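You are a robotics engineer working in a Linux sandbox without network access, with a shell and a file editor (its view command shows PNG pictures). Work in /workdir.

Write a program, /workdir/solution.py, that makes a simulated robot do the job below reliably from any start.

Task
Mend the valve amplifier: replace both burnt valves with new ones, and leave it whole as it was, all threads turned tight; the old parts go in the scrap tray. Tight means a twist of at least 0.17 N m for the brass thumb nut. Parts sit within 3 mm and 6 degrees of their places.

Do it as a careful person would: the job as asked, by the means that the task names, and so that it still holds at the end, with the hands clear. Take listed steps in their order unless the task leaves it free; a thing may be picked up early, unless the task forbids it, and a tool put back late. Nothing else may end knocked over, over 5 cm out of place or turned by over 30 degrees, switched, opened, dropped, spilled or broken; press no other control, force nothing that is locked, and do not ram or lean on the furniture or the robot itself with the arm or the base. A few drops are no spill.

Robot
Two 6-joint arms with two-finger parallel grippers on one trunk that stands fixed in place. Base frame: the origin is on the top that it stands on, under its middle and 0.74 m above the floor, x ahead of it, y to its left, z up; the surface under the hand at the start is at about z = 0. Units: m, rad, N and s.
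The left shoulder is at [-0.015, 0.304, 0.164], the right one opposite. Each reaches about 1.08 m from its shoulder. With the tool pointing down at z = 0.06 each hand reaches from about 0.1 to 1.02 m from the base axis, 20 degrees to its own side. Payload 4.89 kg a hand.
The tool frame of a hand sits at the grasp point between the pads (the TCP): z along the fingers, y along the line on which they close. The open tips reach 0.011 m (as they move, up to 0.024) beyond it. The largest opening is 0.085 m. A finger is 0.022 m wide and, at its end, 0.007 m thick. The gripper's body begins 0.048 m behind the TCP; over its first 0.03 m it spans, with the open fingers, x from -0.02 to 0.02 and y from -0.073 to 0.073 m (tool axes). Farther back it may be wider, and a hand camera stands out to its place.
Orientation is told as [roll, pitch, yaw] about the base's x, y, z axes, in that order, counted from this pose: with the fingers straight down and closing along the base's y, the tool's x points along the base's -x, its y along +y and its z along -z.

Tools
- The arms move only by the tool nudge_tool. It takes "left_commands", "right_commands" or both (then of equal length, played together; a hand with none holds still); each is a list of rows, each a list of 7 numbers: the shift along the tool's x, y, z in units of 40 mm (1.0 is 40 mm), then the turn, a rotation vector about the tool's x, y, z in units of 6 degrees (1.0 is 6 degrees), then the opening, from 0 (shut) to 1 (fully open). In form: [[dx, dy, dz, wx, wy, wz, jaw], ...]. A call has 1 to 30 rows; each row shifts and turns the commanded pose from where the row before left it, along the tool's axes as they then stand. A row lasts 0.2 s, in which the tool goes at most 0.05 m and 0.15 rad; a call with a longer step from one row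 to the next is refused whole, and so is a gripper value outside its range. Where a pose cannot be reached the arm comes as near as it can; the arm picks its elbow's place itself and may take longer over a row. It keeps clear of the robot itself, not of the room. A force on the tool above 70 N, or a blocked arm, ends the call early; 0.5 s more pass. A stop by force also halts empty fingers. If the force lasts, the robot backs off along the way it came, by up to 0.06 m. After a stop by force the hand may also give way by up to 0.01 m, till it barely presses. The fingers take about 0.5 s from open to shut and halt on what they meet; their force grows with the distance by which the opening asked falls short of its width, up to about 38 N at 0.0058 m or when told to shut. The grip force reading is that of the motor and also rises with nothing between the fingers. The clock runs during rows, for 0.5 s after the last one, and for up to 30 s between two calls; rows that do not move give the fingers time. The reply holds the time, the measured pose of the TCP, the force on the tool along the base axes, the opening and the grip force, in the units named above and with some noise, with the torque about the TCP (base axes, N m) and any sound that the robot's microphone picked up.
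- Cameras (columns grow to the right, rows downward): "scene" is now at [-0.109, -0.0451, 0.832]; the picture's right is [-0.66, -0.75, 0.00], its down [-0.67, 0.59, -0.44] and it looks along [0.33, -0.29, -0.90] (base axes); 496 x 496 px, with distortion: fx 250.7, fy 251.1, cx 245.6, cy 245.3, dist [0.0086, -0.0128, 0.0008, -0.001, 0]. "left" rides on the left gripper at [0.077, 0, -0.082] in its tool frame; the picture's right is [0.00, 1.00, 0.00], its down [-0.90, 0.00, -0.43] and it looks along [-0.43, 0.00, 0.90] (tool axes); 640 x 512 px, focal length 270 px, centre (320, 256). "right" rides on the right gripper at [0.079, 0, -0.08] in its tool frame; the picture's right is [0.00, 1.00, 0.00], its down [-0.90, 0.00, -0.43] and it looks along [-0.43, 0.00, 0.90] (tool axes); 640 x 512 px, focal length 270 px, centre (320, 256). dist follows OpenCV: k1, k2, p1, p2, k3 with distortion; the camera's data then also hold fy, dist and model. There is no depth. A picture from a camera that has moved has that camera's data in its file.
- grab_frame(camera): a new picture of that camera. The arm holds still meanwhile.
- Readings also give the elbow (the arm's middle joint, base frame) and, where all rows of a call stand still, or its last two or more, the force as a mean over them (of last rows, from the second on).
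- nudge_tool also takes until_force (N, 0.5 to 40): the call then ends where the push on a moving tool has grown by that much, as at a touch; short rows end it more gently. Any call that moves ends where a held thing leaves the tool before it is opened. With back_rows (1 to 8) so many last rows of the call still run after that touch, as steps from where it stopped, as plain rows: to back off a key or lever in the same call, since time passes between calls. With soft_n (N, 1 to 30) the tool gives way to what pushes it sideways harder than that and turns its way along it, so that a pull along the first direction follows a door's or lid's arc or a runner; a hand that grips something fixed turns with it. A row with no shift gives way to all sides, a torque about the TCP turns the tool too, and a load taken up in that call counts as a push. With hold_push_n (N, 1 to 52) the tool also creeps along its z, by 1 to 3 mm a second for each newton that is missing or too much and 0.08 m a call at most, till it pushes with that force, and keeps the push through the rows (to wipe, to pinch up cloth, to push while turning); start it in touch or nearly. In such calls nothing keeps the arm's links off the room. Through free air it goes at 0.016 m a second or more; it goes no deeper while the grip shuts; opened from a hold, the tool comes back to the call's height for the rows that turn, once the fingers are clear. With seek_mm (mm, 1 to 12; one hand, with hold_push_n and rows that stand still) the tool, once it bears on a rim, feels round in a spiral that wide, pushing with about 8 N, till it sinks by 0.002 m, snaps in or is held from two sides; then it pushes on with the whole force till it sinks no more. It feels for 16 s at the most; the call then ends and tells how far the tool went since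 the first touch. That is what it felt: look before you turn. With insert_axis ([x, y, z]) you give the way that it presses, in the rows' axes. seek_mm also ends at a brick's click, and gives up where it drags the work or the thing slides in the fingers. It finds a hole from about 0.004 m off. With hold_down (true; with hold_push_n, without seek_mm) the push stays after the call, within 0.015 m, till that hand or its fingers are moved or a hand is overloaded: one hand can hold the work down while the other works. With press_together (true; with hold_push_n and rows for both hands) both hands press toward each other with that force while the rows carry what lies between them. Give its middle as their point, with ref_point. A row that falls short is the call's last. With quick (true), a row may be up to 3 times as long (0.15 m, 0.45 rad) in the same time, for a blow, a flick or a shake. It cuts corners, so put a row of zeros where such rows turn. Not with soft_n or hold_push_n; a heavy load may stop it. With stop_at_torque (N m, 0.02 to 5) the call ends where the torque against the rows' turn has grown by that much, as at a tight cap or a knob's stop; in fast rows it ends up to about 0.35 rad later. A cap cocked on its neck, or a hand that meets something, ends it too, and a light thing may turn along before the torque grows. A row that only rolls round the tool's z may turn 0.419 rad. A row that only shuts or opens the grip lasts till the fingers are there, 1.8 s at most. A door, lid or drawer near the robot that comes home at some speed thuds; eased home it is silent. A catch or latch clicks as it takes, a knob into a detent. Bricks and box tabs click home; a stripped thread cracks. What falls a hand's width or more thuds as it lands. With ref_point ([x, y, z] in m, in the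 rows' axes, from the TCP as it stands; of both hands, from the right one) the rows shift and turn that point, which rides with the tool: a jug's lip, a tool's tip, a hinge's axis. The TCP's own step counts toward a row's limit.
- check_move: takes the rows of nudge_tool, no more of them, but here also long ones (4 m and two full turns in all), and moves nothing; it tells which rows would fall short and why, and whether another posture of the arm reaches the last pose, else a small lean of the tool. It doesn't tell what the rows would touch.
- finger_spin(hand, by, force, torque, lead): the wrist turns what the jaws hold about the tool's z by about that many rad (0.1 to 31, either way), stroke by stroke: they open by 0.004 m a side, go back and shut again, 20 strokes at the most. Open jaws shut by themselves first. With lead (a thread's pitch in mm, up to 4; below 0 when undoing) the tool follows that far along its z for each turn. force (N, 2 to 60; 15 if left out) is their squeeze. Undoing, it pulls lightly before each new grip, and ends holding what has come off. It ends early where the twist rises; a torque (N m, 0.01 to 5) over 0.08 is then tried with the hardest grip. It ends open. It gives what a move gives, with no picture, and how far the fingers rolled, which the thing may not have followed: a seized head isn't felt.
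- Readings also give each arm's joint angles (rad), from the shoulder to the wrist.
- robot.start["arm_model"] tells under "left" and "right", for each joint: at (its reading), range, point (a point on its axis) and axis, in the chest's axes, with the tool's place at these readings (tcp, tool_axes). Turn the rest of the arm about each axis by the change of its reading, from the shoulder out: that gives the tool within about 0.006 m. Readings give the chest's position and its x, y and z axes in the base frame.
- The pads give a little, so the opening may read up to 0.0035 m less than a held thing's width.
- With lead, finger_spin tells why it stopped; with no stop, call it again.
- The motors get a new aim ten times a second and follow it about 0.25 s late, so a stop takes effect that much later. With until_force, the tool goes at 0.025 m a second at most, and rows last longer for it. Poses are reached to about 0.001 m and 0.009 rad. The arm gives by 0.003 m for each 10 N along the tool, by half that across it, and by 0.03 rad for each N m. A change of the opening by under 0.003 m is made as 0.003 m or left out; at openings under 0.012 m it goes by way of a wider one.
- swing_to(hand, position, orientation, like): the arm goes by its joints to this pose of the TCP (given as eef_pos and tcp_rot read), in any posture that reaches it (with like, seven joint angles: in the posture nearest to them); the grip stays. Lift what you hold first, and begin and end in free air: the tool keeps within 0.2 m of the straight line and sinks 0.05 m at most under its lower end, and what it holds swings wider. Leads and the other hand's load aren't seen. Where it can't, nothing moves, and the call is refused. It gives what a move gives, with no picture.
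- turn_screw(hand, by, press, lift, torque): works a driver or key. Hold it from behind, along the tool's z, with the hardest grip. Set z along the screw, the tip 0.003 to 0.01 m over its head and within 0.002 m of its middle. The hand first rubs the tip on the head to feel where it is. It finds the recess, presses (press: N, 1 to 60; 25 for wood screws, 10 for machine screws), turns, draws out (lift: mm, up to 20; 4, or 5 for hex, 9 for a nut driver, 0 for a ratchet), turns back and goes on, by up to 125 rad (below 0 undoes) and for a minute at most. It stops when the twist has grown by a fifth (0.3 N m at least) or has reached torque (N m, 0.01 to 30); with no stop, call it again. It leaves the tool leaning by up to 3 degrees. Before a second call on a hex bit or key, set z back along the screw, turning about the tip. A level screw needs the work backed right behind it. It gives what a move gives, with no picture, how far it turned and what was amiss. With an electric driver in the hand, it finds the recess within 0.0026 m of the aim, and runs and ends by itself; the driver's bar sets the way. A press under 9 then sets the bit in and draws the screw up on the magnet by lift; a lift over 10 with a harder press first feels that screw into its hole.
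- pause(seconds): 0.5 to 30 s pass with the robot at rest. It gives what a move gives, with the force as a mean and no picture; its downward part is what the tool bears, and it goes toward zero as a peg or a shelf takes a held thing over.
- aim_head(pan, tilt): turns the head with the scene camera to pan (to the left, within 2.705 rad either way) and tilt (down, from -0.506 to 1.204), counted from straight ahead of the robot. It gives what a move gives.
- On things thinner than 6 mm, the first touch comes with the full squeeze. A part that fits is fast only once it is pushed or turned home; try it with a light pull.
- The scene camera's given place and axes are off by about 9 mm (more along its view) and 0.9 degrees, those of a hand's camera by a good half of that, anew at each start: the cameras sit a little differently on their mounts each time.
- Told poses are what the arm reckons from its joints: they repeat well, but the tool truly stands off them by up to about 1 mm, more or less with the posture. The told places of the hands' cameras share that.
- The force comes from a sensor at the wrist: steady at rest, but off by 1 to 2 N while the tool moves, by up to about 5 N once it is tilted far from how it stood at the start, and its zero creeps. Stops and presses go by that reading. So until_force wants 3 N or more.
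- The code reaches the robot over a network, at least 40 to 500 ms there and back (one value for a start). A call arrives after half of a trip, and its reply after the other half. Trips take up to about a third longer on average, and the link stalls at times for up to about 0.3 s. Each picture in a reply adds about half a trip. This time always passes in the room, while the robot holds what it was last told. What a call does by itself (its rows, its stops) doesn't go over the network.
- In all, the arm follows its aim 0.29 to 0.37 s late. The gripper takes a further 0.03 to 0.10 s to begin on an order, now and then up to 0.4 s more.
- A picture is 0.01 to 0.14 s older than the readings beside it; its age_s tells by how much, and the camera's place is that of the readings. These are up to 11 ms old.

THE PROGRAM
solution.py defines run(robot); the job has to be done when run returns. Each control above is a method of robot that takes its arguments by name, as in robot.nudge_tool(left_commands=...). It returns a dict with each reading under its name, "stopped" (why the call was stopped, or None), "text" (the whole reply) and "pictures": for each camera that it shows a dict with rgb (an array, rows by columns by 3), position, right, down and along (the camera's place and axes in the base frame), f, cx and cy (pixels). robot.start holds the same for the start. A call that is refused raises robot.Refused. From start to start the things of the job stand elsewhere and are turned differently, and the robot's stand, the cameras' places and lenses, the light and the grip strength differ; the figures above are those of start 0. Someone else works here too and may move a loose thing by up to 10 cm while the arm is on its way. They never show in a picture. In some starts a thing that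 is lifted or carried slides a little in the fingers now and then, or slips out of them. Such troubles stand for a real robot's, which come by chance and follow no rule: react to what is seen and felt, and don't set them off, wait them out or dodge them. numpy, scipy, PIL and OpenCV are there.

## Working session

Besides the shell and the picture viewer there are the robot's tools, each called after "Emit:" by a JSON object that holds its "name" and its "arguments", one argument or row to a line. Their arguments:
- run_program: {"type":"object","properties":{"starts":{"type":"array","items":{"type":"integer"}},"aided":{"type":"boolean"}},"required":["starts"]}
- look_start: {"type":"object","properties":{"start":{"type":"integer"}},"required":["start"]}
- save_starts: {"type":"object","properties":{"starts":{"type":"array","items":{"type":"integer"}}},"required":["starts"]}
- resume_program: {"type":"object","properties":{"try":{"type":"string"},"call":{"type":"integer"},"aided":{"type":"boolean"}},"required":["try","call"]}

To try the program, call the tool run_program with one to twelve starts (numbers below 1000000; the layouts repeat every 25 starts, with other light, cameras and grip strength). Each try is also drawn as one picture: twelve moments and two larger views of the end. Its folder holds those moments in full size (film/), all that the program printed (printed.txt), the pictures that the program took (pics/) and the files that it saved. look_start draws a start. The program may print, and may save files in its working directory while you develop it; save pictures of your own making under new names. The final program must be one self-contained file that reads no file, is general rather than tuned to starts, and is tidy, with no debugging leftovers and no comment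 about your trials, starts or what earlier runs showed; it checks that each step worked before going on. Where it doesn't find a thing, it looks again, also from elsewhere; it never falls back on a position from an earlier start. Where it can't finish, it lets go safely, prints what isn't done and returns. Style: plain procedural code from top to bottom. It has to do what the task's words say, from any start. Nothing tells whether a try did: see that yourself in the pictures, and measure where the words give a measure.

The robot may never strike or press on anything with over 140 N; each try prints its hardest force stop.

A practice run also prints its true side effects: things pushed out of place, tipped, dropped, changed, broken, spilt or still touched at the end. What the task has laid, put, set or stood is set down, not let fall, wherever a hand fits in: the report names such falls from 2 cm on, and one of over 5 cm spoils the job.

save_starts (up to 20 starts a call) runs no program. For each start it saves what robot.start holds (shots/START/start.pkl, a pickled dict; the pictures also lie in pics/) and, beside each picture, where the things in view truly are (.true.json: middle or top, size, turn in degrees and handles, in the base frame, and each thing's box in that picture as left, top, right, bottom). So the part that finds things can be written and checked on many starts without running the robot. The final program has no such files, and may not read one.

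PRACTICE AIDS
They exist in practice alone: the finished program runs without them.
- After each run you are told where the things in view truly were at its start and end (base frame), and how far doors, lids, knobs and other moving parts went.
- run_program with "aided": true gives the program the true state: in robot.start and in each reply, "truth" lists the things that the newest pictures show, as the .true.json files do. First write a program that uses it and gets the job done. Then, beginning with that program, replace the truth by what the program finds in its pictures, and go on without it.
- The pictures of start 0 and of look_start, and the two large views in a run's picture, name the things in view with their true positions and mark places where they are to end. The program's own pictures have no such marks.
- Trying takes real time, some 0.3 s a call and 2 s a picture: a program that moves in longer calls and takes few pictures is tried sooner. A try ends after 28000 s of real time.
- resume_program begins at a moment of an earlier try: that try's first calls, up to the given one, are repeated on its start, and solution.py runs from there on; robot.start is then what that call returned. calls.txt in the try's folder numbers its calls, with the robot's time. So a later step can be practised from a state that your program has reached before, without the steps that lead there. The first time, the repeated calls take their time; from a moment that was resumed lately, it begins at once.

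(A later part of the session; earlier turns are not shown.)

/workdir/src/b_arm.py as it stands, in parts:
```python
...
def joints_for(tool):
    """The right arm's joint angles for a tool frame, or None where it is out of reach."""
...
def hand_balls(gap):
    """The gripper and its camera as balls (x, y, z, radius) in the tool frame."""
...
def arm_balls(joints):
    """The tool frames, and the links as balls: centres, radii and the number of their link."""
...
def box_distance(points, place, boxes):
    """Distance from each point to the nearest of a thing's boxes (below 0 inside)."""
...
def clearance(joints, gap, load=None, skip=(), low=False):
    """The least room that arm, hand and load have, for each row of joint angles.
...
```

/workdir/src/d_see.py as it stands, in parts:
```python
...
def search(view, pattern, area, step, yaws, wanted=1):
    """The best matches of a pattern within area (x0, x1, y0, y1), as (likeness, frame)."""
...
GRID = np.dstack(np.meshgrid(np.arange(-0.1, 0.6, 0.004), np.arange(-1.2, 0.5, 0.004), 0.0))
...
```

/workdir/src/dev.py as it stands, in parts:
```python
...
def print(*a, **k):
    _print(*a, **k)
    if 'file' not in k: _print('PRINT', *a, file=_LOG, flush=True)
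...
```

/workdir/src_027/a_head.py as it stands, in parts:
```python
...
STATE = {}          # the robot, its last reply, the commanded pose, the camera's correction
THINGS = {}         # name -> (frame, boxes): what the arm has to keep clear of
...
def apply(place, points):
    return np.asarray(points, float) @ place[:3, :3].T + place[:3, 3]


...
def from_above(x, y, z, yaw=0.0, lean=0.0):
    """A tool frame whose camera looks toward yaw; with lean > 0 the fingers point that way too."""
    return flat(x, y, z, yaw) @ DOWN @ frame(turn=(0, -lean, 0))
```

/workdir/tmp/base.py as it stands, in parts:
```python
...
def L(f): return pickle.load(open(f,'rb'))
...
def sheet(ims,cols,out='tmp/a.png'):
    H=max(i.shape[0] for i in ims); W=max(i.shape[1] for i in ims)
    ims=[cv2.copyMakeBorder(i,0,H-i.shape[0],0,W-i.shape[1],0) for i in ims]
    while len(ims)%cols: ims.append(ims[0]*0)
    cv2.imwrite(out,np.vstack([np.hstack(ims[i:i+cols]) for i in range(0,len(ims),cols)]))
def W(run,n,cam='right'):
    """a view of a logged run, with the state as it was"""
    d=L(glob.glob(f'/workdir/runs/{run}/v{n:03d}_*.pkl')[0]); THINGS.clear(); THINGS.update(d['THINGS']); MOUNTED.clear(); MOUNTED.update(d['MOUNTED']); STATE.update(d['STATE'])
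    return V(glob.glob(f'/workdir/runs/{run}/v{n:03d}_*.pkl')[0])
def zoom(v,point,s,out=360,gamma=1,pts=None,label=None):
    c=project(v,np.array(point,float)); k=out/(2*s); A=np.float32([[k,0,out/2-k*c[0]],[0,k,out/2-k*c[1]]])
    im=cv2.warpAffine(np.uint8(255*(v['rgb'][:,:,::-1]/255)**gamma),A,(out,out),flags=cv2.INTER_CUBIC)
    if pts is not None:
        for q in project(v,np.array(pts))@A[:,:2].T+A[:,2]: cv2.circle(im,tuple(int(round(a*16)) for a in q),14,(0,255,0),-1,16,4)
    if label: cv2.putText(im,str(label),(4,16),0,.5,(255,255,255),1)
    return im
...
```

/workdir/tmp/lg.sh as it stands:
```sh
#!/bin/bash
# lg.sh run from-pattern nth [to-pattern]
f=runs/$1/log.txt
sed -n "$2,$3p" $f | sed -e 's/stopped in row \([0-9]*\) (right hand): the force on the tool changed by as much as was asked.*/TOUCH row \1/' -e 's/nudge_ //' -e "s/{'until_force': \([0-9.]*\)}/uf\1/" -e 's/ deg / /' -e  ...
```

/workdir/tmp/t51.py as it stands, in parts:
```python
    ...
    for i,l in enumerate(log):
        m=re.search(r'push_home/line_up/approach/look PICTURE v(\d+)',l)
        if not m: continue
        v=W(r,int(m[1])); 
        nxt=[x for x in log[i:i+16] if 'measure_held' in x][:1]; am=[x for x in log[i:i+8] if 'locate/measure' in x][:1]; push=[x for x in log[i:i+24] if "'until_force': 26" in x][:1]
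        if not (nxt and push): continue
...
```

```bash
cd /workdir && grep -n "stopped" runs/029_start28/log.txt | grep -v "as much as was asked" | cut -c1-400; tmp/lg.sh 029_start30 107 135 220 | sed -e 's/undo_nut\///' -e 's/approach\///' -e 's/locate\/measure/lm/'; grep -c . runs/029_start30/log.txt;  tmp/lg.sh 029_start30 135 310 220 | grep -v "^ fit\|matches" | sed -e 's/undo_nut\///' -e 's/approach\///' -e 's/locate\/measure/lm/' | cut -c1-170
```

```text
674:516 tighten_nut/fetch/take/close_in/reach_in/slide nudge_ 13 {'until_force': 6} t=1378.1 r p=[0.091, -0.152, 0.0304] rpy=[-0.016, -0.002, 1.041] F=[-0.1, 1.6, 0.7] gap=0.0416 stopped in row 13 (right hand): the force on the tool passed its limit at 70 N (the readings are from after the stop); the commanded pose is now the measured one 
695:531 tighten_nut/seat_on nudge_ 2 {'hold_push_n': 8, 'seek_mm': 4} t=1404.4 r p=[0.184, -0.0655, 0.1956] rpy=[0.007, -0.005, 1.113] F=[0.2, 1.6, 2.0] gap=0.024 stopped in row 2 (right hand): it sank and bears again, or is held from two sides; the commanded pose is now the measured one {'the right tool went since the first touch': [0.0007, 0.0023, -0.0059]}
736:562 tighten_nut/seat_on nudge_ 2 {'hold_push_n': 8, 'seek_mm': 4} t=1608.2 r p=[0.1948, -0.2204, 0.1918] rpy=[0.0, 0.001, 0.593] F=[-0.2, 1.7, 1.3] gap=0.0248 stopped in row 2 (right hand): it sank and bears again, or is held from two sides; the commanded pose is now the measured one {'the right tool went since the first touch': [0.001, 0.0012, -0.0058]}
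== undo_nut ('nut 1',) cpu 18
79 unscrew/close_in/hover_at/travel 9 t=310.9 r p=[0.2877, -0.69, 0.2507] rpy=[-0.005, 0.0, -1.372] F=[0.6, -0.2, -0.7] gap=0.0407 
81 unscrew/close_in/look PICTURE v017
 matches amplifier [(0.54, [0.237, -0.638]), (0.34, [0.232, -0.612])]
 fit unscrew/close_in/lm share 0.99 n 68 [-0.4 0.7 0. ] [0. 0. 0.] at [ 0.2359 -0.6306 0. ] -48.8
 fit unscrew/close_in/lm share 0.99 n 68 [-6.5 4. 0. ] [ 0. 0. -0.] at [ 0.2359 -0.6306 0. ] -48.8
 fit unscrew/close_in/lm share 0.30 n 99 [-6.6 -0.1 0. ] [0. 0. 1.3] at [ 0.2375 -0.6075 0. ] -140.1
82 unscrew/close_in/reach_in/slide 1 t=313.5 r p=[0.2871, -0.6891, 0.2456] rpy=[0.004, 0.004, -1.373] F=[1.0, -0.7, 0.2] gap=0.0407 
83 unscrew/close_in/reach_in/slide 12 uf6 t=316.6 r p=[0.2874, -0.6895, 0.1855] rpy=[0.002, 0.004, -1.373] F=[0.7, -0.7, 0.6] gap=0.0407 
84 unscrew/spin finger 0 {'hand': 'right', 'by': -31.0, 'lead': -1.0} t=381.9 r p=[0.2866, -0.6894, 0.1878] rpy=[-0.01, 0.004, 1.41] F=[0.2, -0.1, -0.3] gap=0.0376 {'fingers rolled': -15.359, 'strokes': 6}
85 unscrew/spin finger 0 {'hand': 'right', 'by': -31.0, 'lead': -1.0} t=454.5 r p=[0.2868, -0.689, 0.1905] rpy=[0.002, -0.002, 1.405] F=[1.3, -0.4, 0.3] gap=0.0376 {'fingers rolled': -15.708, 'strokes': 6}
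86 unscrew/spin finger 0 {'hand': 'right', 'by': -31.0, 'lead': -1.0} t=498.5 r p=[0.2868, -0.6893, 0.1962] rpy=[-0.005, 0.002, 1.401] F=[0.8, 0.5, -1.0] gap=0.0249 it has come off its thread and is still held {
87 unscrew/rise/slide 6 t=500.4 r p=[0.2868, -0.6888, 0.2269] rpy=[-0.005, 0.004, 1.401] F=[0.9, 0.7, -1.0] gap=0.0249 
89 set_aside/carry/travel 30 t=504.5 r p=[0.3254, -0.5754, 0.1881] rpy=[-0.007, -0.003, -0.098] F=[0.3, -0.3, -0.6] gap=0.0 stopped in row 14 (right hand): the held thing left the tool; the commanded pose is now
PRINT undo_nut: a move through the air fell short (stopped in row 14 (right hand): the held thing left the tool; the commanded pose is now the measured one)
== RECOVER
90 recover/recover/rise/slide 5 t=506.2 r p=[0.3252, -0.5752, 0.2385] rpy=[-0.005, -0.003, -0.096] F=[0.6, -0.9, -0.2] gap=0.0 
92 recover/recover/find_fallen/views_around_thing/views_of/travel 4 t=507.8 r p=[0.3425, -0.586, 0.2103] rpy=[-0.004, 0.004, -0.529] F=[-0.6, -0.5, 0.0] gap=0.0 
94 recover/recover/find_fallen/views_around_thing/views_of/look PICTURE v018
 matches amplifier [(0.4, [0.205, -0.645]), (0.38, [0.24, -0.653]), (0.34, [0.221, -0.622])]
 fit recover/recover/find_fallen/lm share 0.94 n 99 [-0.5 -0.3 0. ] [ 0. 0. -0.1] at [ 0.2353 -0.6303 0. ] -48.9
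 fit recover/recover/find_fallen/lm share 0.94 n 99 [14.8 8.2 0. ] [ 0. 0. 10.5] at [ 0.2352 -0.6303 0. ] -48.9
 fit recover/recover/find_fallen/lm share 0.68 n 111 [-17. 13. 0.] [ 0. 0. -7.4] at [ 0.2354 -0.632 0. ] -48.0
 fit recover/recover/find_fallen/measure share 0.43 n 44 [ 0.2 -0.3 1.4] [0. 0. 0.] at [ 0.2865 -0.6894 0.1604] -48.9
 matches nut 1 [(0.49, [0.446, -0.678]), (0.46, [0.446, -0.678])]
 fit recover/recover/find_fallen/lm share 0.55 n 16 [-8.6 2.5 0. ] [0. 0. 0.] at [ 0.4424 -0.6694 0. ] -48.8
 fit recover/recover/find_fallen/lm share 0.40 n 8 [-1.7 9.9 0. ] [0. 0. 0.] at [ 0.4522 -0.6703 0. ] -48.8
423
96 recover/recover/find_fallen/views_around_thing/views_of/travel 12 t=513.8 r p=[0.3183, -0.5946, 0.2098] rpy=[-0.001, 0.003, -1.934] F=[1.0, 0.2, -0.9] gap=0.0 
98 recover/recover/find_fallen/views_around_thing/views_of/look PICTURE v019
100 recover/recover/find_fallen/views_around_thing/views_of/travel 23 t=521.6 r p=[0.3383, -0.5598, 0.2091] rpy=[-0.003, -0.004, 0.867] F=[0.9, -0.3, -0.5] gap=0.0 
102 recover/recover/find_fallen/views_around_thing/views_of/look PICTURE v020
104 recover/recover/find_fallen/views_around_thing/views_of/travel 30 t=530.8 r p=[0.3085, -0.5745, 0.2092] rpy=[0.0, 0.0, -2.749] F=[0.9, -0.3, -0.5] gap=0.0 
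105 recover/recover/find_fallen/views_around_thing/views_of/travel 4 t=532.3 r p=[0.3056, -0.5756, 0.2102] rpy=[0.0, 0.0, -3.13] F=[1.1, 0.0, -0.2] gap=0.0 
107 recover/recover/find_fallen/views_around_thing/views_of/look PICTURE v021
109 recover/recover/find_fallen/views_around_thing/views_of/travel 30 t=541.6 r p=[0.3477, -0.5855, 0.2116] rpy=[0.0, 0.0, 0.473] F=[0.1, -0.2, -0.8] gap=0.0 
110 recover/recover/find_fallen/views_around_thing/views_of/travel 14 t=545.0 r p=[0.3678, -0.5883, 0.2102] rpy=[0.005, 0.0, 2.068] F=[0.2, 0.3, -0.4] gap=0.0 
112 recover/recover/find_fallen/views_around_thing/views_of/look PICTURE v022
114 recover/recover/find_fallen/views_around_thing/views_of/travel 22 t=553.0 r p=[0.3421, -0.5858, 0.3104] rpy=[-0.004, -0.003, -0.527] F=[-0.2, -0.3, -1.2] gap=0.0 
116 recover/recover/find_fallen/views_around_thing/views_of/look PICTURE v023
118 set_aside/take/close_in/hover_at/travel 15 t=559.5 r p=[0.2662, -0.4238, 0.1299] rpy=[0.008, -0.745, -1.901] F=[1.1, 4.0, -1.7] gap=0.0411 
120 set_aside/take/close_in/look PICTURE v024
122 set_aside/take/close_in/find/views_around_thing/views_of/travel 28 t=567.5 r p=[0.2662, -0.4875, 0.2652] rpy=[0.003, 0.004, -0.321] F=[0.3, 0.1, -0.1] gap=0.0411 
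124 set_aside/take/close_in/find/views_around_thing/views_of/look PICTURE v025
126 set_aside/take/close_in/hover_at/travel 5 t=570.9 r p=[0.3231, -0.505, 0.1468] rpy=[0.002, 0.002, 0.194] F=[-0.2, -0.8, 0.2] gap=0.0411 
128 set_aside/take/close_in/look PICTURE v026
130 set_aside/take/close_in/find/views_around_thing/views_of/travel 5 t=574.1 r p=[0.3415, -0.512, 0.2654] rpy=[-0.007, -0.002, -0.314] F=[0.2, -0.1, -0.4] gap=0.0411 
132 set_aside/take/close_in/find/views_around_thing/views_of/look PICTURE v027
134 set_aside/take/close_in/hover_at/travel 4 t=577.4 r p=[0.3365, -0.509, 0.1471] rpy=[0.005, 0.0, -0.33] F=[0.5, -0.4, 0.2] gap=0.0411 
136 set_aside/take/close_in/look PICTURE v028
138 set_aside/take/close_in/find/views_around_thing/views_of/travel 4 t=580.5 r p=[0.3549, -0.5144, 0.2648] rpy=[-0.004, 0.002, -0.314] F=[0.3, -0.3, -0.3] gap=0.0411 
140 set_aside/take/close_in/find/views_around_thing/views_of/look PICTURE v029
142 set_aside/take/close_in/hover_at/travel 4 t=583.6 r p=[0.3387, -0.5103, 0.1472] rpy=[0.002, -0.005, -0.325] F=[1.0, 0.0, -0.1] gap=0.0411 
144 set_aside/take/close_in/look PICTURE v030
145 set_aside/take/close_in/reach_in/slide 1 t=586.0 r p=[0.3385, -0.5101, 0.142] rpy=[0.002, -0.003, -0.323] F=[0.2, 0.1, 0.0] gap=0.0411 
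146 set_aside/take/close_in/reach_in/slide 13 uf6 t=589.2 r p=[0.3384, -0.5101, 0.0823] rpy=[-0.005, 0.001, -0.331] F=[0.5, -0.2, 0.0] gap=0.0411 
147 set_aside/take/set_jaws 1 t=590.5 r p=[0.3384, -0.5101, 0.0823] rpy=[0.0, 0.009, -0.332] F=[0.5, -0.4, -0.2] gap=0.0 
148 set_aside/take/set_jaws 1 t=591.8 r p=[0.3384, -0.5101, 0.0823] rpy=[0.0, 0.009, -0.332] F=[0.6, -0.5, -0.2] gap=0.0411 
149 set_aside/take/slide 3 t=593.2 r p=[0.3384, -0.5098, 0.1476] rpy=[-0.002, 0.003, -0.331] F=[0.6, 0.1, -0.7] gap=0.0411 
PRINT undo_nut: the jaws did not close on the nut 1
== RECOVER
150 recover/recover/rise/slide 5 t=594.9 r p=[0.3384, -0.51, 0.1976] rpy=[-0.002, 0.003, -0.331] F=[0.1, -0.4, -0.2] gap=0.0411 
152 set_aside/take/close_in/hover_at/travel 2 t=596.1 r p=[0.3393, -0.5103, 0.1467] rpy=[0.003, 0.0, -0.326] F=[0.8, 0.2, 0.0] gap=0.0411 
154 set_aside/take/close_in/look PICTURE v031
```

```bash
cd /workdir && for f in $(grep -l "slipped\|left the tool" runs/*/log.txt); do echo "#### $f"; n=$(grep -n "slipped\|left the tool" $f | head -1 | cut -d: -f1); sed -n "$((n-6)),$((n))p" $f | grep -v "fit\|matches" | sed -e 's/nudge_ //' -e 's/rpy=.*gap/gap/' | cut -c1-190; done
```

```text
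#### runs/018_start0/log.txt
302 set_aside/take/close_in/look PICTURE v074
303 set_aside/take/close_in/slide 1  t=1015.2 r p=[0.2758, -0.2514, 0.2291] gap=0.0364  
304 set_aside/take/close_in/slide 13 {'until_force': 6} t=1018.6 r p=[0.2748, -0.2518, 0.1697] gap=0.0364  
305 set_aside/take/set_jaws 1  t=1020.0 r p=[0.2728, -0.2523, 0.1694] gap=0.0204  
306 set_aside/take/rise/slide 7  t=1022.1 r p=[0.2729, -0.2522, 0.1875] gap=0.02  
307 set_aside/take/rise/slide 3  t=1023.7 r p=[0.2746, -0.2519, 0.2193] gap=0.0 stopped in row 3 (right hand): the held thing left the tool; the commanded pose is now the measured one 
#### runs/024_start1/log.txt
198 plug_in/take/close_in/reach_in/slide 1  t=810.5 r p=[0.3142, -0.8978, 0.0871] gap=0.0721  
199 plug_in/take/close_in/reach_in/slide 12 {'until_force': 6} t=813.8 r p=[0.3058, -0.8898, 0.0325] gap=0.0721  
200 plug_in/take/set_jaws 1  t=815.4 r p=[0.3059, -0.8903, 0.036] gap=0.0276  
201 plug_in/take/rise/slide 7  t=817.7 r p=[0.306, -0.8898, 0.0519] gap=0.0276  
202 plug_in/take/rise/slide 4  t=819.3 r p=[0.3062, -0.8893, 0.0922] gap=0.0 stopped in row 4 (right hand): the held thing left the tool; the commanded pose is now the measured one 
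#### runs/028_start32/log.txt
234 plug_in/fetch/take/close_in/reach_in/slide 1  t=775.2 r p=[0.2206, -0.3598, 0.0827] gap=0.0721  
235 plug_in/fetch/take/close_in/reach_in/slide 12 {'until_force': 6} t=778.3 r p=[0.1959, -0.3802, 0.0336] gap=0.0721  
236 plug_in/fetch/take/set_jaws 1  t=780.2 r p=[0.196, -0.3801, 0.0338] gap=0.0348  
237 plug_in/fetch/take/rise/slide 7  t=782.4 r p=[0.1958, -0.3798, 0.0545] gap=0.0348  
238 plug_in/fetch/take/rise/slide 4  t=783.9 r p=[0.1958, -0.3799, 0.0938] gap=0.0348  
240 plug_in/fetch/set_aside/carry/travel 12  t=787.6 r p=[0.3607, -0.3614, 0.0736] gap=0.0348  
241 plug_in/fetch/set_aside/look 2  t=788.8 r p=[0.3604, -0.3614, 0.0737] gap=0.0 stopped in row 2 (right hand): the held thing left the tool; the commanded pose is now the measured one 
#### runs/029_start27/log.txt
356 tighten_nut/fetch/take/close_in/reach_in/slide 1  t=1086.6 r p=[0.3699, -0.4919, 0.0859] gap=0.041  
357 tighten_nut/fetch/take/close_in/reach_in/slide 12 {'until_force': 6} t=1090.0 r p=[0.3699, -0.4917, 0.027] gap=0.0414  
358 tighten_nut/fetch/take/set_jaws 1  t=1091.3 r p=[0.3698, -0.4917, 0.027] gap=0.0247  
359 tighten_nut/fetch/take/rise/slide 7  t=1093.6 r p=[0.3696, -0.4915, 0.0473] gap=0.0247  
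360 tighten_nut/fetch/take/rise/slide 3  t=1095.1 r p=[0.3696, -0.492, 0.077] gap=0.0 stopped in row 3 (right hand): the held thing left the tool; the commanded pose is now the measured one 
#### runs/029_start29/log.txt
#### runs/029_start30/log.txt
82 undo_nut/unscrew/close_in/reach_in/slide 1  t=313.5 r p=[0.2871, -0.6891, 0.2456] gap=0.0407  
83 undo_nut/unscrew/close_in/reach_in/slide 12 {'until_force': 6} t=316.6 r p=[0.2874, -0.6895, 0.1855] gap=0.0407  
84 undo_nut/unscrew/spin finger 0 {'hand': 'right', 'by': -31.0, 'lead': -1.0} t=381.9 r p=[0.2866, -0.6894, 0.1878] gap=0.0376  {'fingers rolled': -15.359, 'strokes': 6}
85 undo_nut/unscrew/spin finger 0 {'hand': 'right', 'by': -31.0, 'lead': -1.0} t=454.5 r p=[0.2868, -0.689, 0.1905] gap=0.0376  {'fingers rolled': -15.708, 'strokes': 6}
86 undo_nut/unscrew/spin finger 0 {'hand': 'right', 'by': -31.0, 'lead': -1.0} t=498.5 r p=[0.2868, -0.6893, 0.1962] gap=0.0249 it has come off its thread and is still held {'fingers rolled'
87 undo_nut/unscrew/rise/slide 6  t=500.4 r p=[0.2868, -0.6888, 0.2269] gap=0.0249  
89 undo_nut/set_aside/carry/travel 30  t=504.5 r p=[0.3254, -0.5754, 0.1881] gap=0.0 stopped in row 14 (right hand): the held thing left the tool; the commanded pose is now the measured one 
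```

```bash
cd /workdir && sed -n 664,678p runs/029_start28/log.txt | cut -c1-220; cat > tmp/t52.py <<'E'
exec(open('/workdir/tmp/base.py').read())
import re
log=open('/workdir/runs/029_start28/log.txt').read().split('\n')
n=int(re.search(r'PICTURE v(\d+)',[l for l in log[660:674] if 'PICTURE' in l][-1])[1])
v=W('029_start28',n); STATE['clutter']=np.ones(GRID.shape[:2],np.float32)
def why(joints,gap,load=None,skip=()):
    tools, arm, radii, link = arm_balls(joints); hand=hand_balls(gap) if load is None else np.vstack([hand_balls(gap),load])
    held=apply(tools[0],hand[:,:3]); out=[]
    for n,(p,b) in THINGS.items():
        d=box_distance(arm[0,link>0],p,b)-radii[link>0]; out.append((round(float(d.min()),4),n,'link%d'%link[link>0][d.argmin()]))
        if n not in skip: d=box_distance(held,p,b)-hand[:,3]; out.append((round(float(d.min()),4),n,'hand%d'%d.argmin()))
    return round(float(clearance(joints,gap,load,skip,True)[0]),4),sorted(out)[:5]
t=from_above(.091,-.152,.0304,1.041); q=joints_for(t); print(q,why(q,.0416))
cv2.imwrite('/workdir/tmp/a.png',np.uint8(v['rgb'][:,:,::-1]))
E
python3 tmp/t52.py
```

```text
510 refit/mount/release/slide nudge_ 6  t=1368.7 r p=[0.189, -0.1424, 0.2511] rpy=[-0.002, -0.002, 1.637] F=[0.1, 1.3, -0.2] gap=0.0284  
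== tighten_nut ('nut 0',) cpu 59
512 tighten_nut/fetch/take/close_in/approach/hover_at/travel nudge_ 9  t=1371.6 r p=[0.0893, -0.1536, 0.0925] rpy=[-0.002, 0.002, 1.054] F=[0.2, 1.6, 0.8] gap=0.0412  
513 tighten_nut/fetch/take/close_in/approach/look nudge_ 2  t=1372.9 r p=[0.0894, -0.1536, 0.0923] rpy=[-0.002, 0.002, 1.056] F=[0.2, 1.5, 0.9] gap=0.0412  
514 tighten_nut/fetch/take/close_in/approach/look PICTURE v066
     matches nut 0 [(0.77, [0.091, -0.15]), (0.67, [0.086, -0.168])]
     fit tighten_nut/fetch/take/close_in/approach/locate/measure share 1.00 n 44 moved mm [1.4 0.1 0. ] deg [0. 0. 0.] at [ 0.0911 -0.1516  0.    ] 30.0
     fit tighten_nut/fetch/take/close_in/approach/locate/measure share 1.00 n 44 moved mm [-0.4 -1.   0. ] deg [0. 0. 0.] at [ 0.0911 -0.1516  0.    ] 30.0
     fit tighten_nut/fetch/take/close_in/approach/locate/measure share 0.45 n 44 moved mm [6.  7.8 0. ] deg [0. 0. 0.] at [ 0.0875 -0.1587  0.    ] 30.0
515 tighten_nut/fetch/take/close_in/reach_in/slide nudge_ 1  t=1374.4 r p=[0.0912, -0.1519, 0.0873] rpy=[-0.002, 0.002, 1.047] F=[-0.5, 1.2, 0.6] gap=0.0412  
516 tighten_nut/fetch/take/close_in/reach_in/slide nudge_ 13 {'until_force': 6} t=1378.1 r p=[0.091, -0.152, 0.0304] rpy=[-0.016, -0.002, 1.041] F=[-0.1, 1.6, 0.7] gap=0.0416 stopped in row 13 (right hand): the force on 
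517 tighten_nut/fetch/take/set_jaws nudge_ 1  t=1379.3 r p=[0.0911, -0.1519, 0.0306] rpy=[-0.014, -0.002, 1.043] F=[0.3, 1.5, 0.8] gap=0.024  
518 tighten_nut/fetch/take/rise/slide nudge_ 7  t=1381.6 r p=[0.091, -0.1522, 0.0507] rpy=[-0.014, -0.002, 1.043] F=[0.1, 1.1, -0.5] gap=0.024  
519 tighten_nut/fetch/take/rise/slide nudge_ 3  t=1383.0 r p=[0.0908, -0.1525, 0.0809] rpy=[-0.014, -0.002, 1.043] F=[0.3, 1.2, -0.2] gap=0.024  
521 tighten_nut/seat_on/line_up/approach/bring_over/carry/travel nudge_ 13  t=1386.9 r p=[0.1847, -0.0643, 0.2293] rpy=[0.002, -0.002, 1.113] F=[-0.3, 1.3, -0.1] gap=0.024  
[ 0.9359 -0.2824  2.7238  2.4414  1.5708 -0.1051] (0.0027, [(0.0027, 'amplifier', 'hand100'), (0.0039, 'nut 0', 'hand15'), (0.012, 'cage', 'hand124'), (0.0245, 'spare 1', 'hand124'), (0.0284, 'valve 1', 'hand124')])
```

```bash
cd /workdir && n=$(grep -n "slipped" runs/029_start29/log.txt | head -1 | cut -d: -f1); tmp/lg.sh 029_start29 $((n-16)) $((n+30)) 200 | sed -e 's/approach\///' -e 's/locate\/measure/lm/'; n=$(grep -n "left the tool" runs/018_start0/log.txt | head -1 | cut -d: -f1); sed -n "$n,$((n+10))p" runs/018_start0/log.txt | cut -c1-200
```

```text
330 refit/seat_on/lower/rise/slide 30 uf4 t=1091.7 r p=[0.2069, -0.1848, 0.1744] rpy=[0.004, 0.012, -1.515] F=[0.5, 0.1, 0.1] gap=0.02 
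331 refit/seat_on/lower/rise/slide 18 uf4 t=1094.4 r p=[0.2064, -0.1856, 0.169] rpy=[0.007, 0.009, -1.517] F=[0.2, 0.5, 1.6] gap=0.02 TOUCH row 9
332 refit/mount/release/set_jaws 1 t=1095.9 r p=[0.2065, -0.1857, 0.169] rpy=[-0.002, 0.012, -1.516] F=[0.2, 0.3, 1.0] gap=0.0359 
333 refit/mount/release/slide 6 t=1098.2 r p=[0.206, -0.1859, 0.2336] rpy=[-0.002, 0.012, -1.516] F=[0.3, 0.0, 0.2] gap=0.0359 
== refit ('cage', 0.13, 0.0165) cpu 38
335 refit/fetch/take/close_in/hover_at/travel 26 t=1105.3 r p=[0.3905, -0.0449, 0.197] rpy=[0.0, -0.003, 1.569] F=[0.1, 0.2, 0.4] gap=0.0281 
337 refit/fetch/take/close_in/look PICTURE v046
 matches cage [(0.93, [0.392, -0.05]), (0.65, [0.403, -0.017]), (0.56, [0.376, -0.021])]
 fit refit/fetch/take/close_in/lm share 0.98 n 93 [5.5 2.4 0. ] [0. 0. 0.9] at [ 0.39 -0.0446 0. ] 90.4
 fit refit/fetch/take/close_in/lm share 0.98 n 93 [-0.1 -0. 0. ] [0. 0. 0.4] at [ 0.39 -0.0446 0. ] 90.4
 fit refit/fetch/take/close_in/lm share 0.20 n 95 [ 2.8 -4.8 0. ] [ 0. 0. -0.5] at [ 0.4081 -0.0156 0. ] 77.4
338 refit/fetch/take/close_in/reach_in/slide 1 t=1109.4 r p=[0.3902, -0.0453, 0.1916] rpy=[0.0, -0.003, 1.576] F=[0.4, 0.1, 1.3] gap=0.0281 
339 refit/fetch/take/close_in/reach_in/slide 13 uf6 t=1113.1 r p=[0.3904, -0.0446, 0.1305] rpy=[0.0, -0.003, 1.576] F=[0.1, 0.2, 0.8] gap=0.0281 
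340 refit/fetch/take/set_jaws 1 t=1114.6 r p=[0.3902, -0.0447, 0.1307] rpy=[-0.002, -0.003, 1.574] F=[-0.3, -0.1, 1.2] gap=0.012 
341 refit/fetch/take/rise/slide 7 t=1116.9 r p=[0.39, -0.0449, 0.1508] rpy=[0.0, -0.005, 1.576] F=[0.6, 0.3, 0.0] gap=0.0 stopped in row 7 (right hand): the held thing left the tool; the commanded pos
PRINT refit: the cage has slipped out of the fingers
== RECOVER
342 recover/recover/rise/slide 5 t=1119.0 r p=[0.3897, -0.0452, 0.2008] rpy=[0.0, -0.005, 1.576] F=[-0.1, 0.1, 0.0] gap=0.0 
344 recover/recover/find_fallen/views_around_thing/views_of/travel 7 t=1122.0 r p=[0.4032, -0.0296, 0.21] rpy=[-0.004, -0.004, 0.848] F=[0.2, -0.3, -0.2] gap=0.0 
346 recover/recover/find_fallen/views_around_thing/views_of/look PICTURE v047
 matches amplifier []
 fit recover/recover/find_fallen/lm share 1.00 n 34 [0.2 0.4 0. ] [ 0. 0. -0.2] at [ 0.2064 -0.1848 0. ] -87.0
 matches cage [(0.92, [0.391, -0.046]), (0.58, [0.386, -0.013]), (0.56, [0.377, 0.071])]
 fit recover/recover/find_fallen/lm share 0.68 n 120 [2.1 2.6 0. ] [ 0. 0. -1.2] at [ 0.3886 -0.0441 0. ] 90.5
 fit recover/recover/find_fallen/lm share 0.68 n 120 [0.8 1.4 0. ] [0. 0. 0.2] at [ 0.3886 -0.0441 0. ] 90.5
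 fit recover/recover/find_fallen/lm share 0.29 n 120 [ 0.4 -1.1 0. ] [0. 0. 1.9] at [ 0.3868 -0.0129 0. ] 89.0
348 refit/fetch/take/close_in/hover_at/travel 7 t=1128.0 r p=[0.3885, -0.0448, 0.1963] rpy=[0.0, 0.0, 1.579] F=[0.3, 0.1, 0.5] gap=0.0281 
350 refit/fetch/take/close_in/look PICTURE v048
 matches cage [(0.93, [0.391, -0.05])]
 fit refit/fetch/take/close_in/lm share 1.00 n 85 [-0.2 -0.3 0. ] [0. 0. 0.] at [ 0.3888 -0.0443 0. ] 90.6
 fit refit/fetch/take/close_in/lm share 1.00 n 85 [5.4 2.1 0. ] [0. 0. 0.5] at [ 0.3888 -0.0443 0. ] 90.6
351 refit/fetch/take/close_in/reach_in/slide 1 t=1132.0 r p=[0.3889, -0.0437, 0.191] rpy=[0.0, 0.0, 1.578] F=[0.2, -0.2, 1.0] gap=0.0281 
352 refit/fetch/take/close_in/reach_in/slide 13 uf6 t=1135.7 r p=[0.3891, -0.0446, 0.1311] rpy=[0.0, 0.0, 1.587] F=[0.1, 0.1, 0.5] gap=0.0281 
353 refit/fetch/take/set_jaws 1 t=1137.2 r p=[0.3891, -0.0446, 0.1311] rpy=[0.0, -0.001, 1.585] F=[0.2, 0.0, 0.5] gap=0.012 
354 refit/fetch/take/rise/slide 7 t=1139.8 r p=[0.3887, -0.0445, 0.1519] rpy=[0.0, 0.0, 1.586] F=[0.2, 0.3, -2.2] gap=0.012 
355 refit/fetch/take/rise/slide 3 t=1141.4 r p=[0.3884, -0.0443, 0.1816] rpy=[0.0, 0.0, 1.586] F=[0.3, 0.1, -2.3] gap=0.012 
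357 refit/seat_on/line_up/bring_over/carry/travel 30 t=1149.2 r p=[0.2071, -0.184, 0.3203] rpy=[-0.002, -0.005, -1.517] F=[0.6, 0.1, -1.4] gap=0.012 
358 refit/seat_on/line_up/bring_over/carry/travel 1 t=1150.5 r p=[0.2066, -0.1849, 0.3161] rpy=[-0.002, 0.002, -1.517] F=[0.0, 0.2, -1.8] gap=0.012 
360 refit/seat_on/line_up/look PICTURE v049
 matches amplifier []
 fit refit/seat_on/line_up/lm share 0.95 n 79 [-0. -0.5 0. ] [0. 0. 0.3] at [ 0.2058 -0.1848 0. ] -86.7
 fit refit/seat_on/line_up/measure_held share 0.85 n 71 [ 0.5 -0.4 -0.2] [ 0. -0.2 0. ] at [ 0.2062 -0.1849 0.1851] -86.9
361 refit/seat_on/settle/slide 1 uf6 t=1154.3 r p=[0.2066, -0.1849, 0.3164] rpy=[0.0, 0.004, -1.517] F=[0.0, 0.2, -1.5] gap=0.012 
307 set_aside/take/rise/slide nudge_ 3  t=1023.7 r p=[0.2746, -0.2519, 0.2193] rpy=[-0.017, 0.004, -1.283] F=[-0.3, 0.4, -0.3] gap=0.0 stopped in row 3 (right hand): the held thing left the tool; the 
== RECOVER <run_path>.Trouble: the bar has slipped out of the fingers
308 recover/recover/set_jaws nudge_ 1  t=1025.0 r p=[0.2746, -0.252, 0.2192] rpy=[-0.017, 0.004, -1.283] F=[-0.1, 0.6, -0.6] gap=0.04  
309 recover/recover/rise/slide nudge_ 5  t=1026.8 r p=[0.2742, -0.2519, 0.2689] rpy=[-0.017, 0.004, -1.283] F=[-0.2, 0.2, -0.2] gap=0.04  
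== RECOVER <run_path>.Trouble: the hand cannot get at the bar
Traceback (most recent call last):
  File "solution.py", line 1562, in attempt
    return step(*what)
  File "solution.py", line 1214, in set_aside
    take(name, height)
    ~~~~^^^^^^^^^^^^^^
```

```bash
cd /workdir && cat tmp/exp.sh; ls tmp/e*.py | tail -3; cat > tmp/t53.py <<'E'
exec(open('/workdir/tmp/base.py').read())
ims=[]
for n in (18,19,20,21,22,23):
    v=W('029_start30',n); ims.append(zoom(v,(0.3,-0.563,0.102),110,420,0.8,label=n))
print([t for t in v['truth'] if 'nut' in t['name']])
sheet(ims,3)
E
python3 tmp/t53.py
```

```text
#!/bin/bash
# exp.sh file: the program's parts with a throw-away run()
cd /workdir; cat src/a_head.py src/b_arm.py src/c_move.py src/d_see.py src/e_things.py src/f_find.py src/g_hand.py src/h_job.py tmp/exp_base.py $1 > solution.py
tmp/e7.py
tmp/ed.py
tmp/exp_base.py
[{'name': 'brass thumb nut', 'centre': [0.35, -0.513, 0.007], 'size': [0.025, 0.025, 0.013], 'yaw': -73.0, 'tilt': 0, 'foot_top_z': [0.0, 0.013]}, {'name': 'brass thumb nut', 'centre': [0.3, -0.563, 0.102], 'size': [0.025, 0.025, 0.013], 'yaw': 25.0, 'tilt': 180, 'foot_top_z': [0.095, 0.108]}]
```

View /workdir/tmp/a.png

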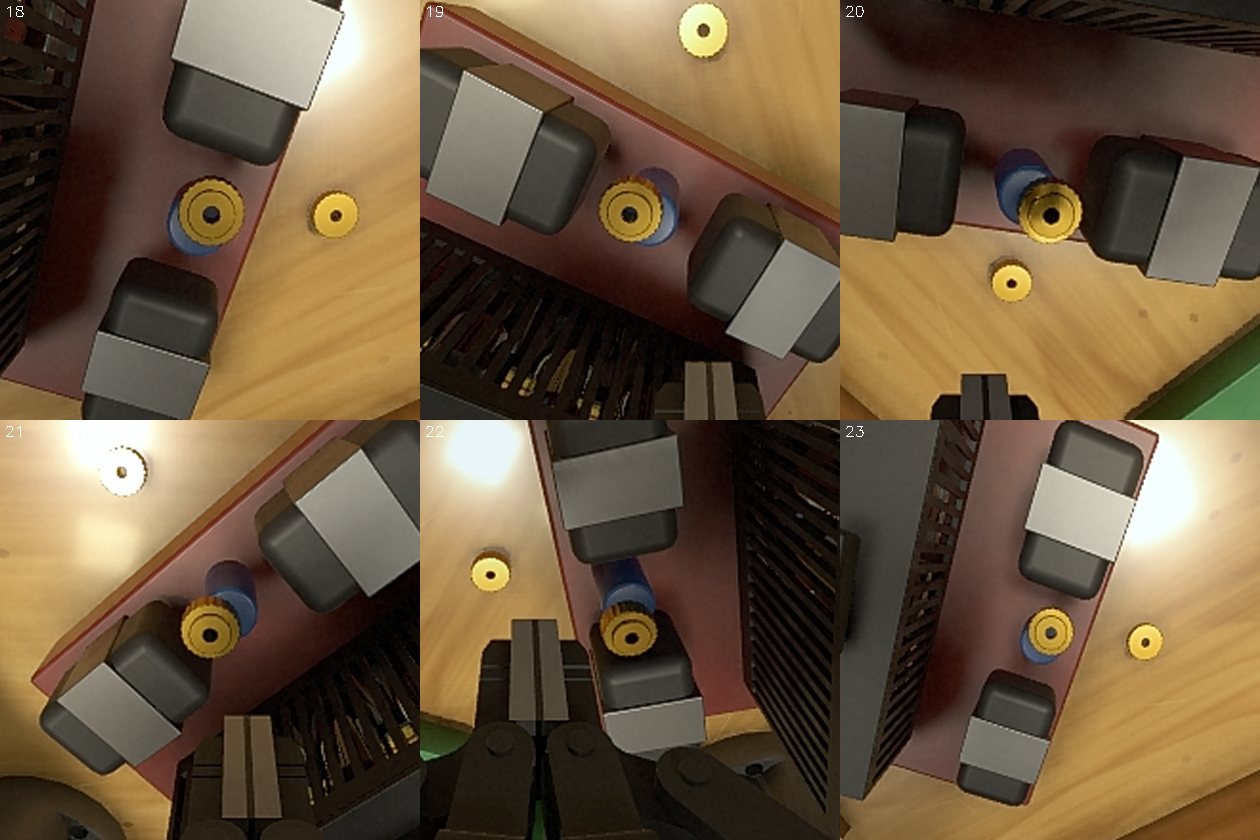

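```bash
cd /workdir && cat tmp/exp_base.py; cat tmp/e7.py; cat tmp/ed.py; ls runs/029_start29/a*.pkl | tr '\n' ' '; grep -n "^==" runs/029_start29/log.txt | cut -c1-60; n=$(grep -n "slipped" runs/029_start27/log.txt | head -1 | cut -d: -f1); tmp/lg.sh 029_start27 $((n-8)) $((n+14)) 200 | grep fit
```

```text
np.set_printoptions(precision=4, suppress=True, linewidth=250)
def B(tag=''):
    r=STATE['reply']; ex = {k: v for k, v in r.items() if not k.startswith(('left', 'right', 'chest', 'head', 'stop')) and k not in ('text', 'pictures', 'truth', 'clock', 'arm_model') and v}
    print(tag, f"t={r['clock']:.1f} p={r['right_eef_pos']} rpy={r['right_tcp_rot']} F={r['right_contact_force']} T={r['right_ft_torque']} gap={r['right_finger_gap']} {(r['stopped'] or '')[:230]} {ex or ''}")
def TT(word):
    r=STATE['robot'].grab_frame(camera='right'); p=measured()[:3,3]
    for t in r['truth']:
        if word in t['name'] and 'centre' in t and np.linalg.norm(t['centre']-p)<0.1: print('   true',t['name'],t['centre'],t['yaw'],t['tilt'])
def go(robot,gap=0):
    STATE.update({"robot": robot, "reply": robot.start, "gap": gap, "held": None, "left holds": None, "fix": np.eye(4)}); STATE['tool']=measured(); B('start')
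def run(robot):
    import pickle
    go(robot,0.04); print([l for l in robot.start['text'].split('\n') if 'allow' in l or 'leant' in l])
    T=measured()
    for gap in (0.025,0.033,0.04):
      for sg in (1,-1):
        r=robot.check_move(right_commands=rows_through(T,[rolled(T,sg*.1*(i+1)) for i in range(29)],gap)); print(gap,sg,r['text'][:200])
    rise(0.1); travel0=from_above(.3,-.3,.3,0); slide(travel0); T=measured()
    rng=np.random.default_rng(0); STATE['clutter']=np.ones(GRID.shape[:2],np.float32); out=[]
    while len(out)<260:
        a=rng.uniform(-1.2,1.2); r=rng.uniform(.15,.33)
        G=from_above(FOOT[0]+r*np.cos(a),FOOT[1]+r*np.sin(a),rng.uniform(.03,.25),rng.uniform(-3.14,3.14),rng.choice([0,0,rng.uniform(-1.2,1.2)]))
        q=joints_for(G)
        if q is None: continue
        c=clearance(q,0.04,low=True)[0]
        if not -0.012<c<0.035: continue
        path=find_path(joints_for(T),q,0.04) if c>0.004 else [joints_for(T),q]
        if path is None or len(path)>2: continue
        fr=skeleton(np.linspace(path[0],q,31)[1:])[0]
        try: t=robot.check_move(right_commands=rows_through(T,list(fr),0.04))['text']
        except robot.Refused as e: continue
        out.append((np.linspace(path[0],q,31)[1:],t))
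    pickle.dump(out,open('chk.pkl','wb'))
def sub(f,a,b,n=1):
    f='/workdir/src/'+f+'.py'; s=open(f).read(); assert a in s,(f,a); open(f,'w').write(s.replace(a,b) if n==0 else s.replace(a,b,n))
def cut(f,a,z,b):
    """replace from the start of a up to (not including) z"""
    f='/workdir/src/'+f+'.py'; s=open(f).read(); i=s.index(a); j=s.index(z,i+1) if z else len(s); open(f,'w').write(s[:i]+b+s[j:])
runs/029_start29/a000.pkl runs/029_start29/a001.pkl runs/029_start29/a030.pkl runs/029_start29/a038.pkl runs/029_start29/a054.pkl runs/029_start29/a073.pkl runs/029_start29/a092.pkl runs/029_start29/a110.pkl runs/029_start29/a128.pkl runs/029_start29/a132.pkl runs/029_start29/a152.pkl runs/029_start29/a172.pkl runs/029_start29/a251.pkl runs/029_start29/a306.pkl runs/029_start29/a309.pkl runs/029_start29/a333.pkl runs/029_start29/a368.pkl runs/029_start29/a398.pkl 1:== fold_left_arm () cpu 0
3:== find_amplifier () cpu 0
28:== find_tray () cpu 3
50:== clear_way_to_spares () cpu 7
82:== undo_nut ('nut 0',) cpu 18
105:== undo_nut ('nut 1',) cpu 20
127:== set_aside ('cage', 0.13) cpu 21
149:== set_aside ('bar', 0.05) cpu 22
170:== find_missing_spares () cpu 24
171:== burnt_valves () cpu 24
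178:== scrap ('valve 0',) cpu 25
206:== scrap ('valve 2',) cpu 26
233:== plug_in ('spare 0', 'valve 0') cpu 28
327:== plug_in ('spare 1', 'valve 2') cpu 34
391:== fold_left_arm () cpu 37
394:== refit ('bar', 0.06, 0.029) cpu 37
426:== refit ('cage', 0.13, 0.0165) cpu 38
439:== RECOVER
478:== tighten_nut ('nut 0',) cpu 41
517:== tighten_nut ('nut 1',) cpu 43
 fit tighten_nut/fetch/take/close_in/approach/locate/measure share 1.00 n 44 [ 0.6 -1.5 0. ] [0. 0. 0.] at [ 0.3699 -0.4922 0. ] 30.0
 fit tighten_nut/fetch/take/close_in/approach/locate/measure share 1.00 n 44 [0.2 0.6 0. ] [0. 0. 0.] at [ 0.3699 -0.4922 0. ] 30.0
 fit tighten_nut/fetch/take/close_in/approach/locate/measure share 1.00 n 44 [1. 1. 0.] [0. 0. 0.] at [ 0.3699 -0.4922 0. ] 30.0
 fit recover/recover/find_fallen/locate/measure share 0.84 n 92 [0. 0.2 0. ] [ 0. 0. -0.] at [ 0.2069 -0.6722 0. ] -51.6
 fit recover/recover/find_fallen/locate/measure share 0.39 n 99 [ 5.1 -4.5 0. ] [0. 0. 5.9] at [ 0.2068 -0.6629 0. ] -56.3
 fit recover/recover/find_fallen/locate/measure share 0.28 n 32 [5.3 2.3 0. ] [0. 0. 0.] at [ 0.2664 -0.4131 0. ] 30.0
 fit recover/recover/find_fallen/locate/measure share 1.00 n 44 [ 0.3 -0.6 0. ] [0. 0. 0.] at [ 0.3631 -0.5042 0. ] 30.0
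 fit recover/recover/find_fallen/locate/measure share 1.00 n 44 [ 0.4 -0.4 0. ] [0. 0. 0.] at [ 0.3631 -0.5042 0. ] 30.0
```

```bash
cd /workdir && cat > tmp/t54.py <<'E'
exec(open('/workdir/tmp/base.py').read())
import re
for r,word in (('029_start27','nut'),('028_start32','valve'),('024_start1','valve'),('018_start0','bar'),('028_start36','nut')):
    log=open(f'/workdir/runs/{r}/log.txt').read(); i=log.index('left the tool') if 'left the tool' in log else log.index('did not close')
    ns=[int(re.findall(r'PICTURE v(\d+)',log[:i])[-1])]+[int(n) for n in re.findall(r'PICTURE v(\d+)',log[i:])][:3]
    for n in ns:
        d=L(f'/workdir/runs/{r}/v{n:03d}_right.pkl'); p=np.array(d['read']['right_eef_pos'])
        print(r,n,[(t['name'],t['centre'],t['yaw'],t['tilt']) for t in d['truth'] or [] if word in t['name'] and 'centre' in t and np.linalg.norm((t['centre']-p)[:2])<.08 and 'ampl' not in t['name']])
E
python3 tmp/t54.py
```

```text
029_start27 49 [('brass thumb nut', [0.37, -0.492, 0.007], 91.0, 0)]
029_start27 50 [('brass thumb nut', [0.363, -0.505, 0.007], 101.0, 0)]
029_start27 51 [('brass thumb nut', [0.363, -0.505, 0.007], 101.0, 0)]
029_start27 52 [('brass thumb nut', [0.158, -0.61, 0.202], 22.0, 0)]
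028_start32 35 [('valve', [0.188, -0.408, 0.015], 1.0, 93)]
028_start32 36 [('valve', [0.334, -0.325, 0.017], 14.0, 94)]
028_start32 37 [('valve', [0.33, -0.324, 0.015], 41.0, 92)]
028_start32 38 [('valve', [0.33, -0.324, 0.015], 41.0, 92)]
024_start1 33 [('valve', [0.303, -0.885, 0.015], 90.0, 93), ('valve holder', [0.296, -0.83, 0.011], -90.0, 0)]
024_start1 34 [('valve', [0.321, -0.928, 0.015], -73.0, 93), ('valve holder', [0.298, -0.831, 0.011], -87.0, 0)]
024_start1 35 [('valve', [0.321, -0.928, 0.015], -73.0, 93)]
024_start1 36 [('valve', [0.321, -0.927, 0.015], -73.0, 93)]
018_start0 74 [('valve retainer bar', [0.27, -0.252, 0.148], -74.0, 0)]
028_start36 63 [('brass thumb nut', [0.418, -0.146, 0.007], 1.0, 0)]
028_start36 64 [('brass thumb nut', [0.477, -0.116, 0.007], -8.0, 0)]
028_start36 65 [('brass thumb nut', [0.477, -0.116, 0.007], -8.0, 0)]
028_start36 66 []
```

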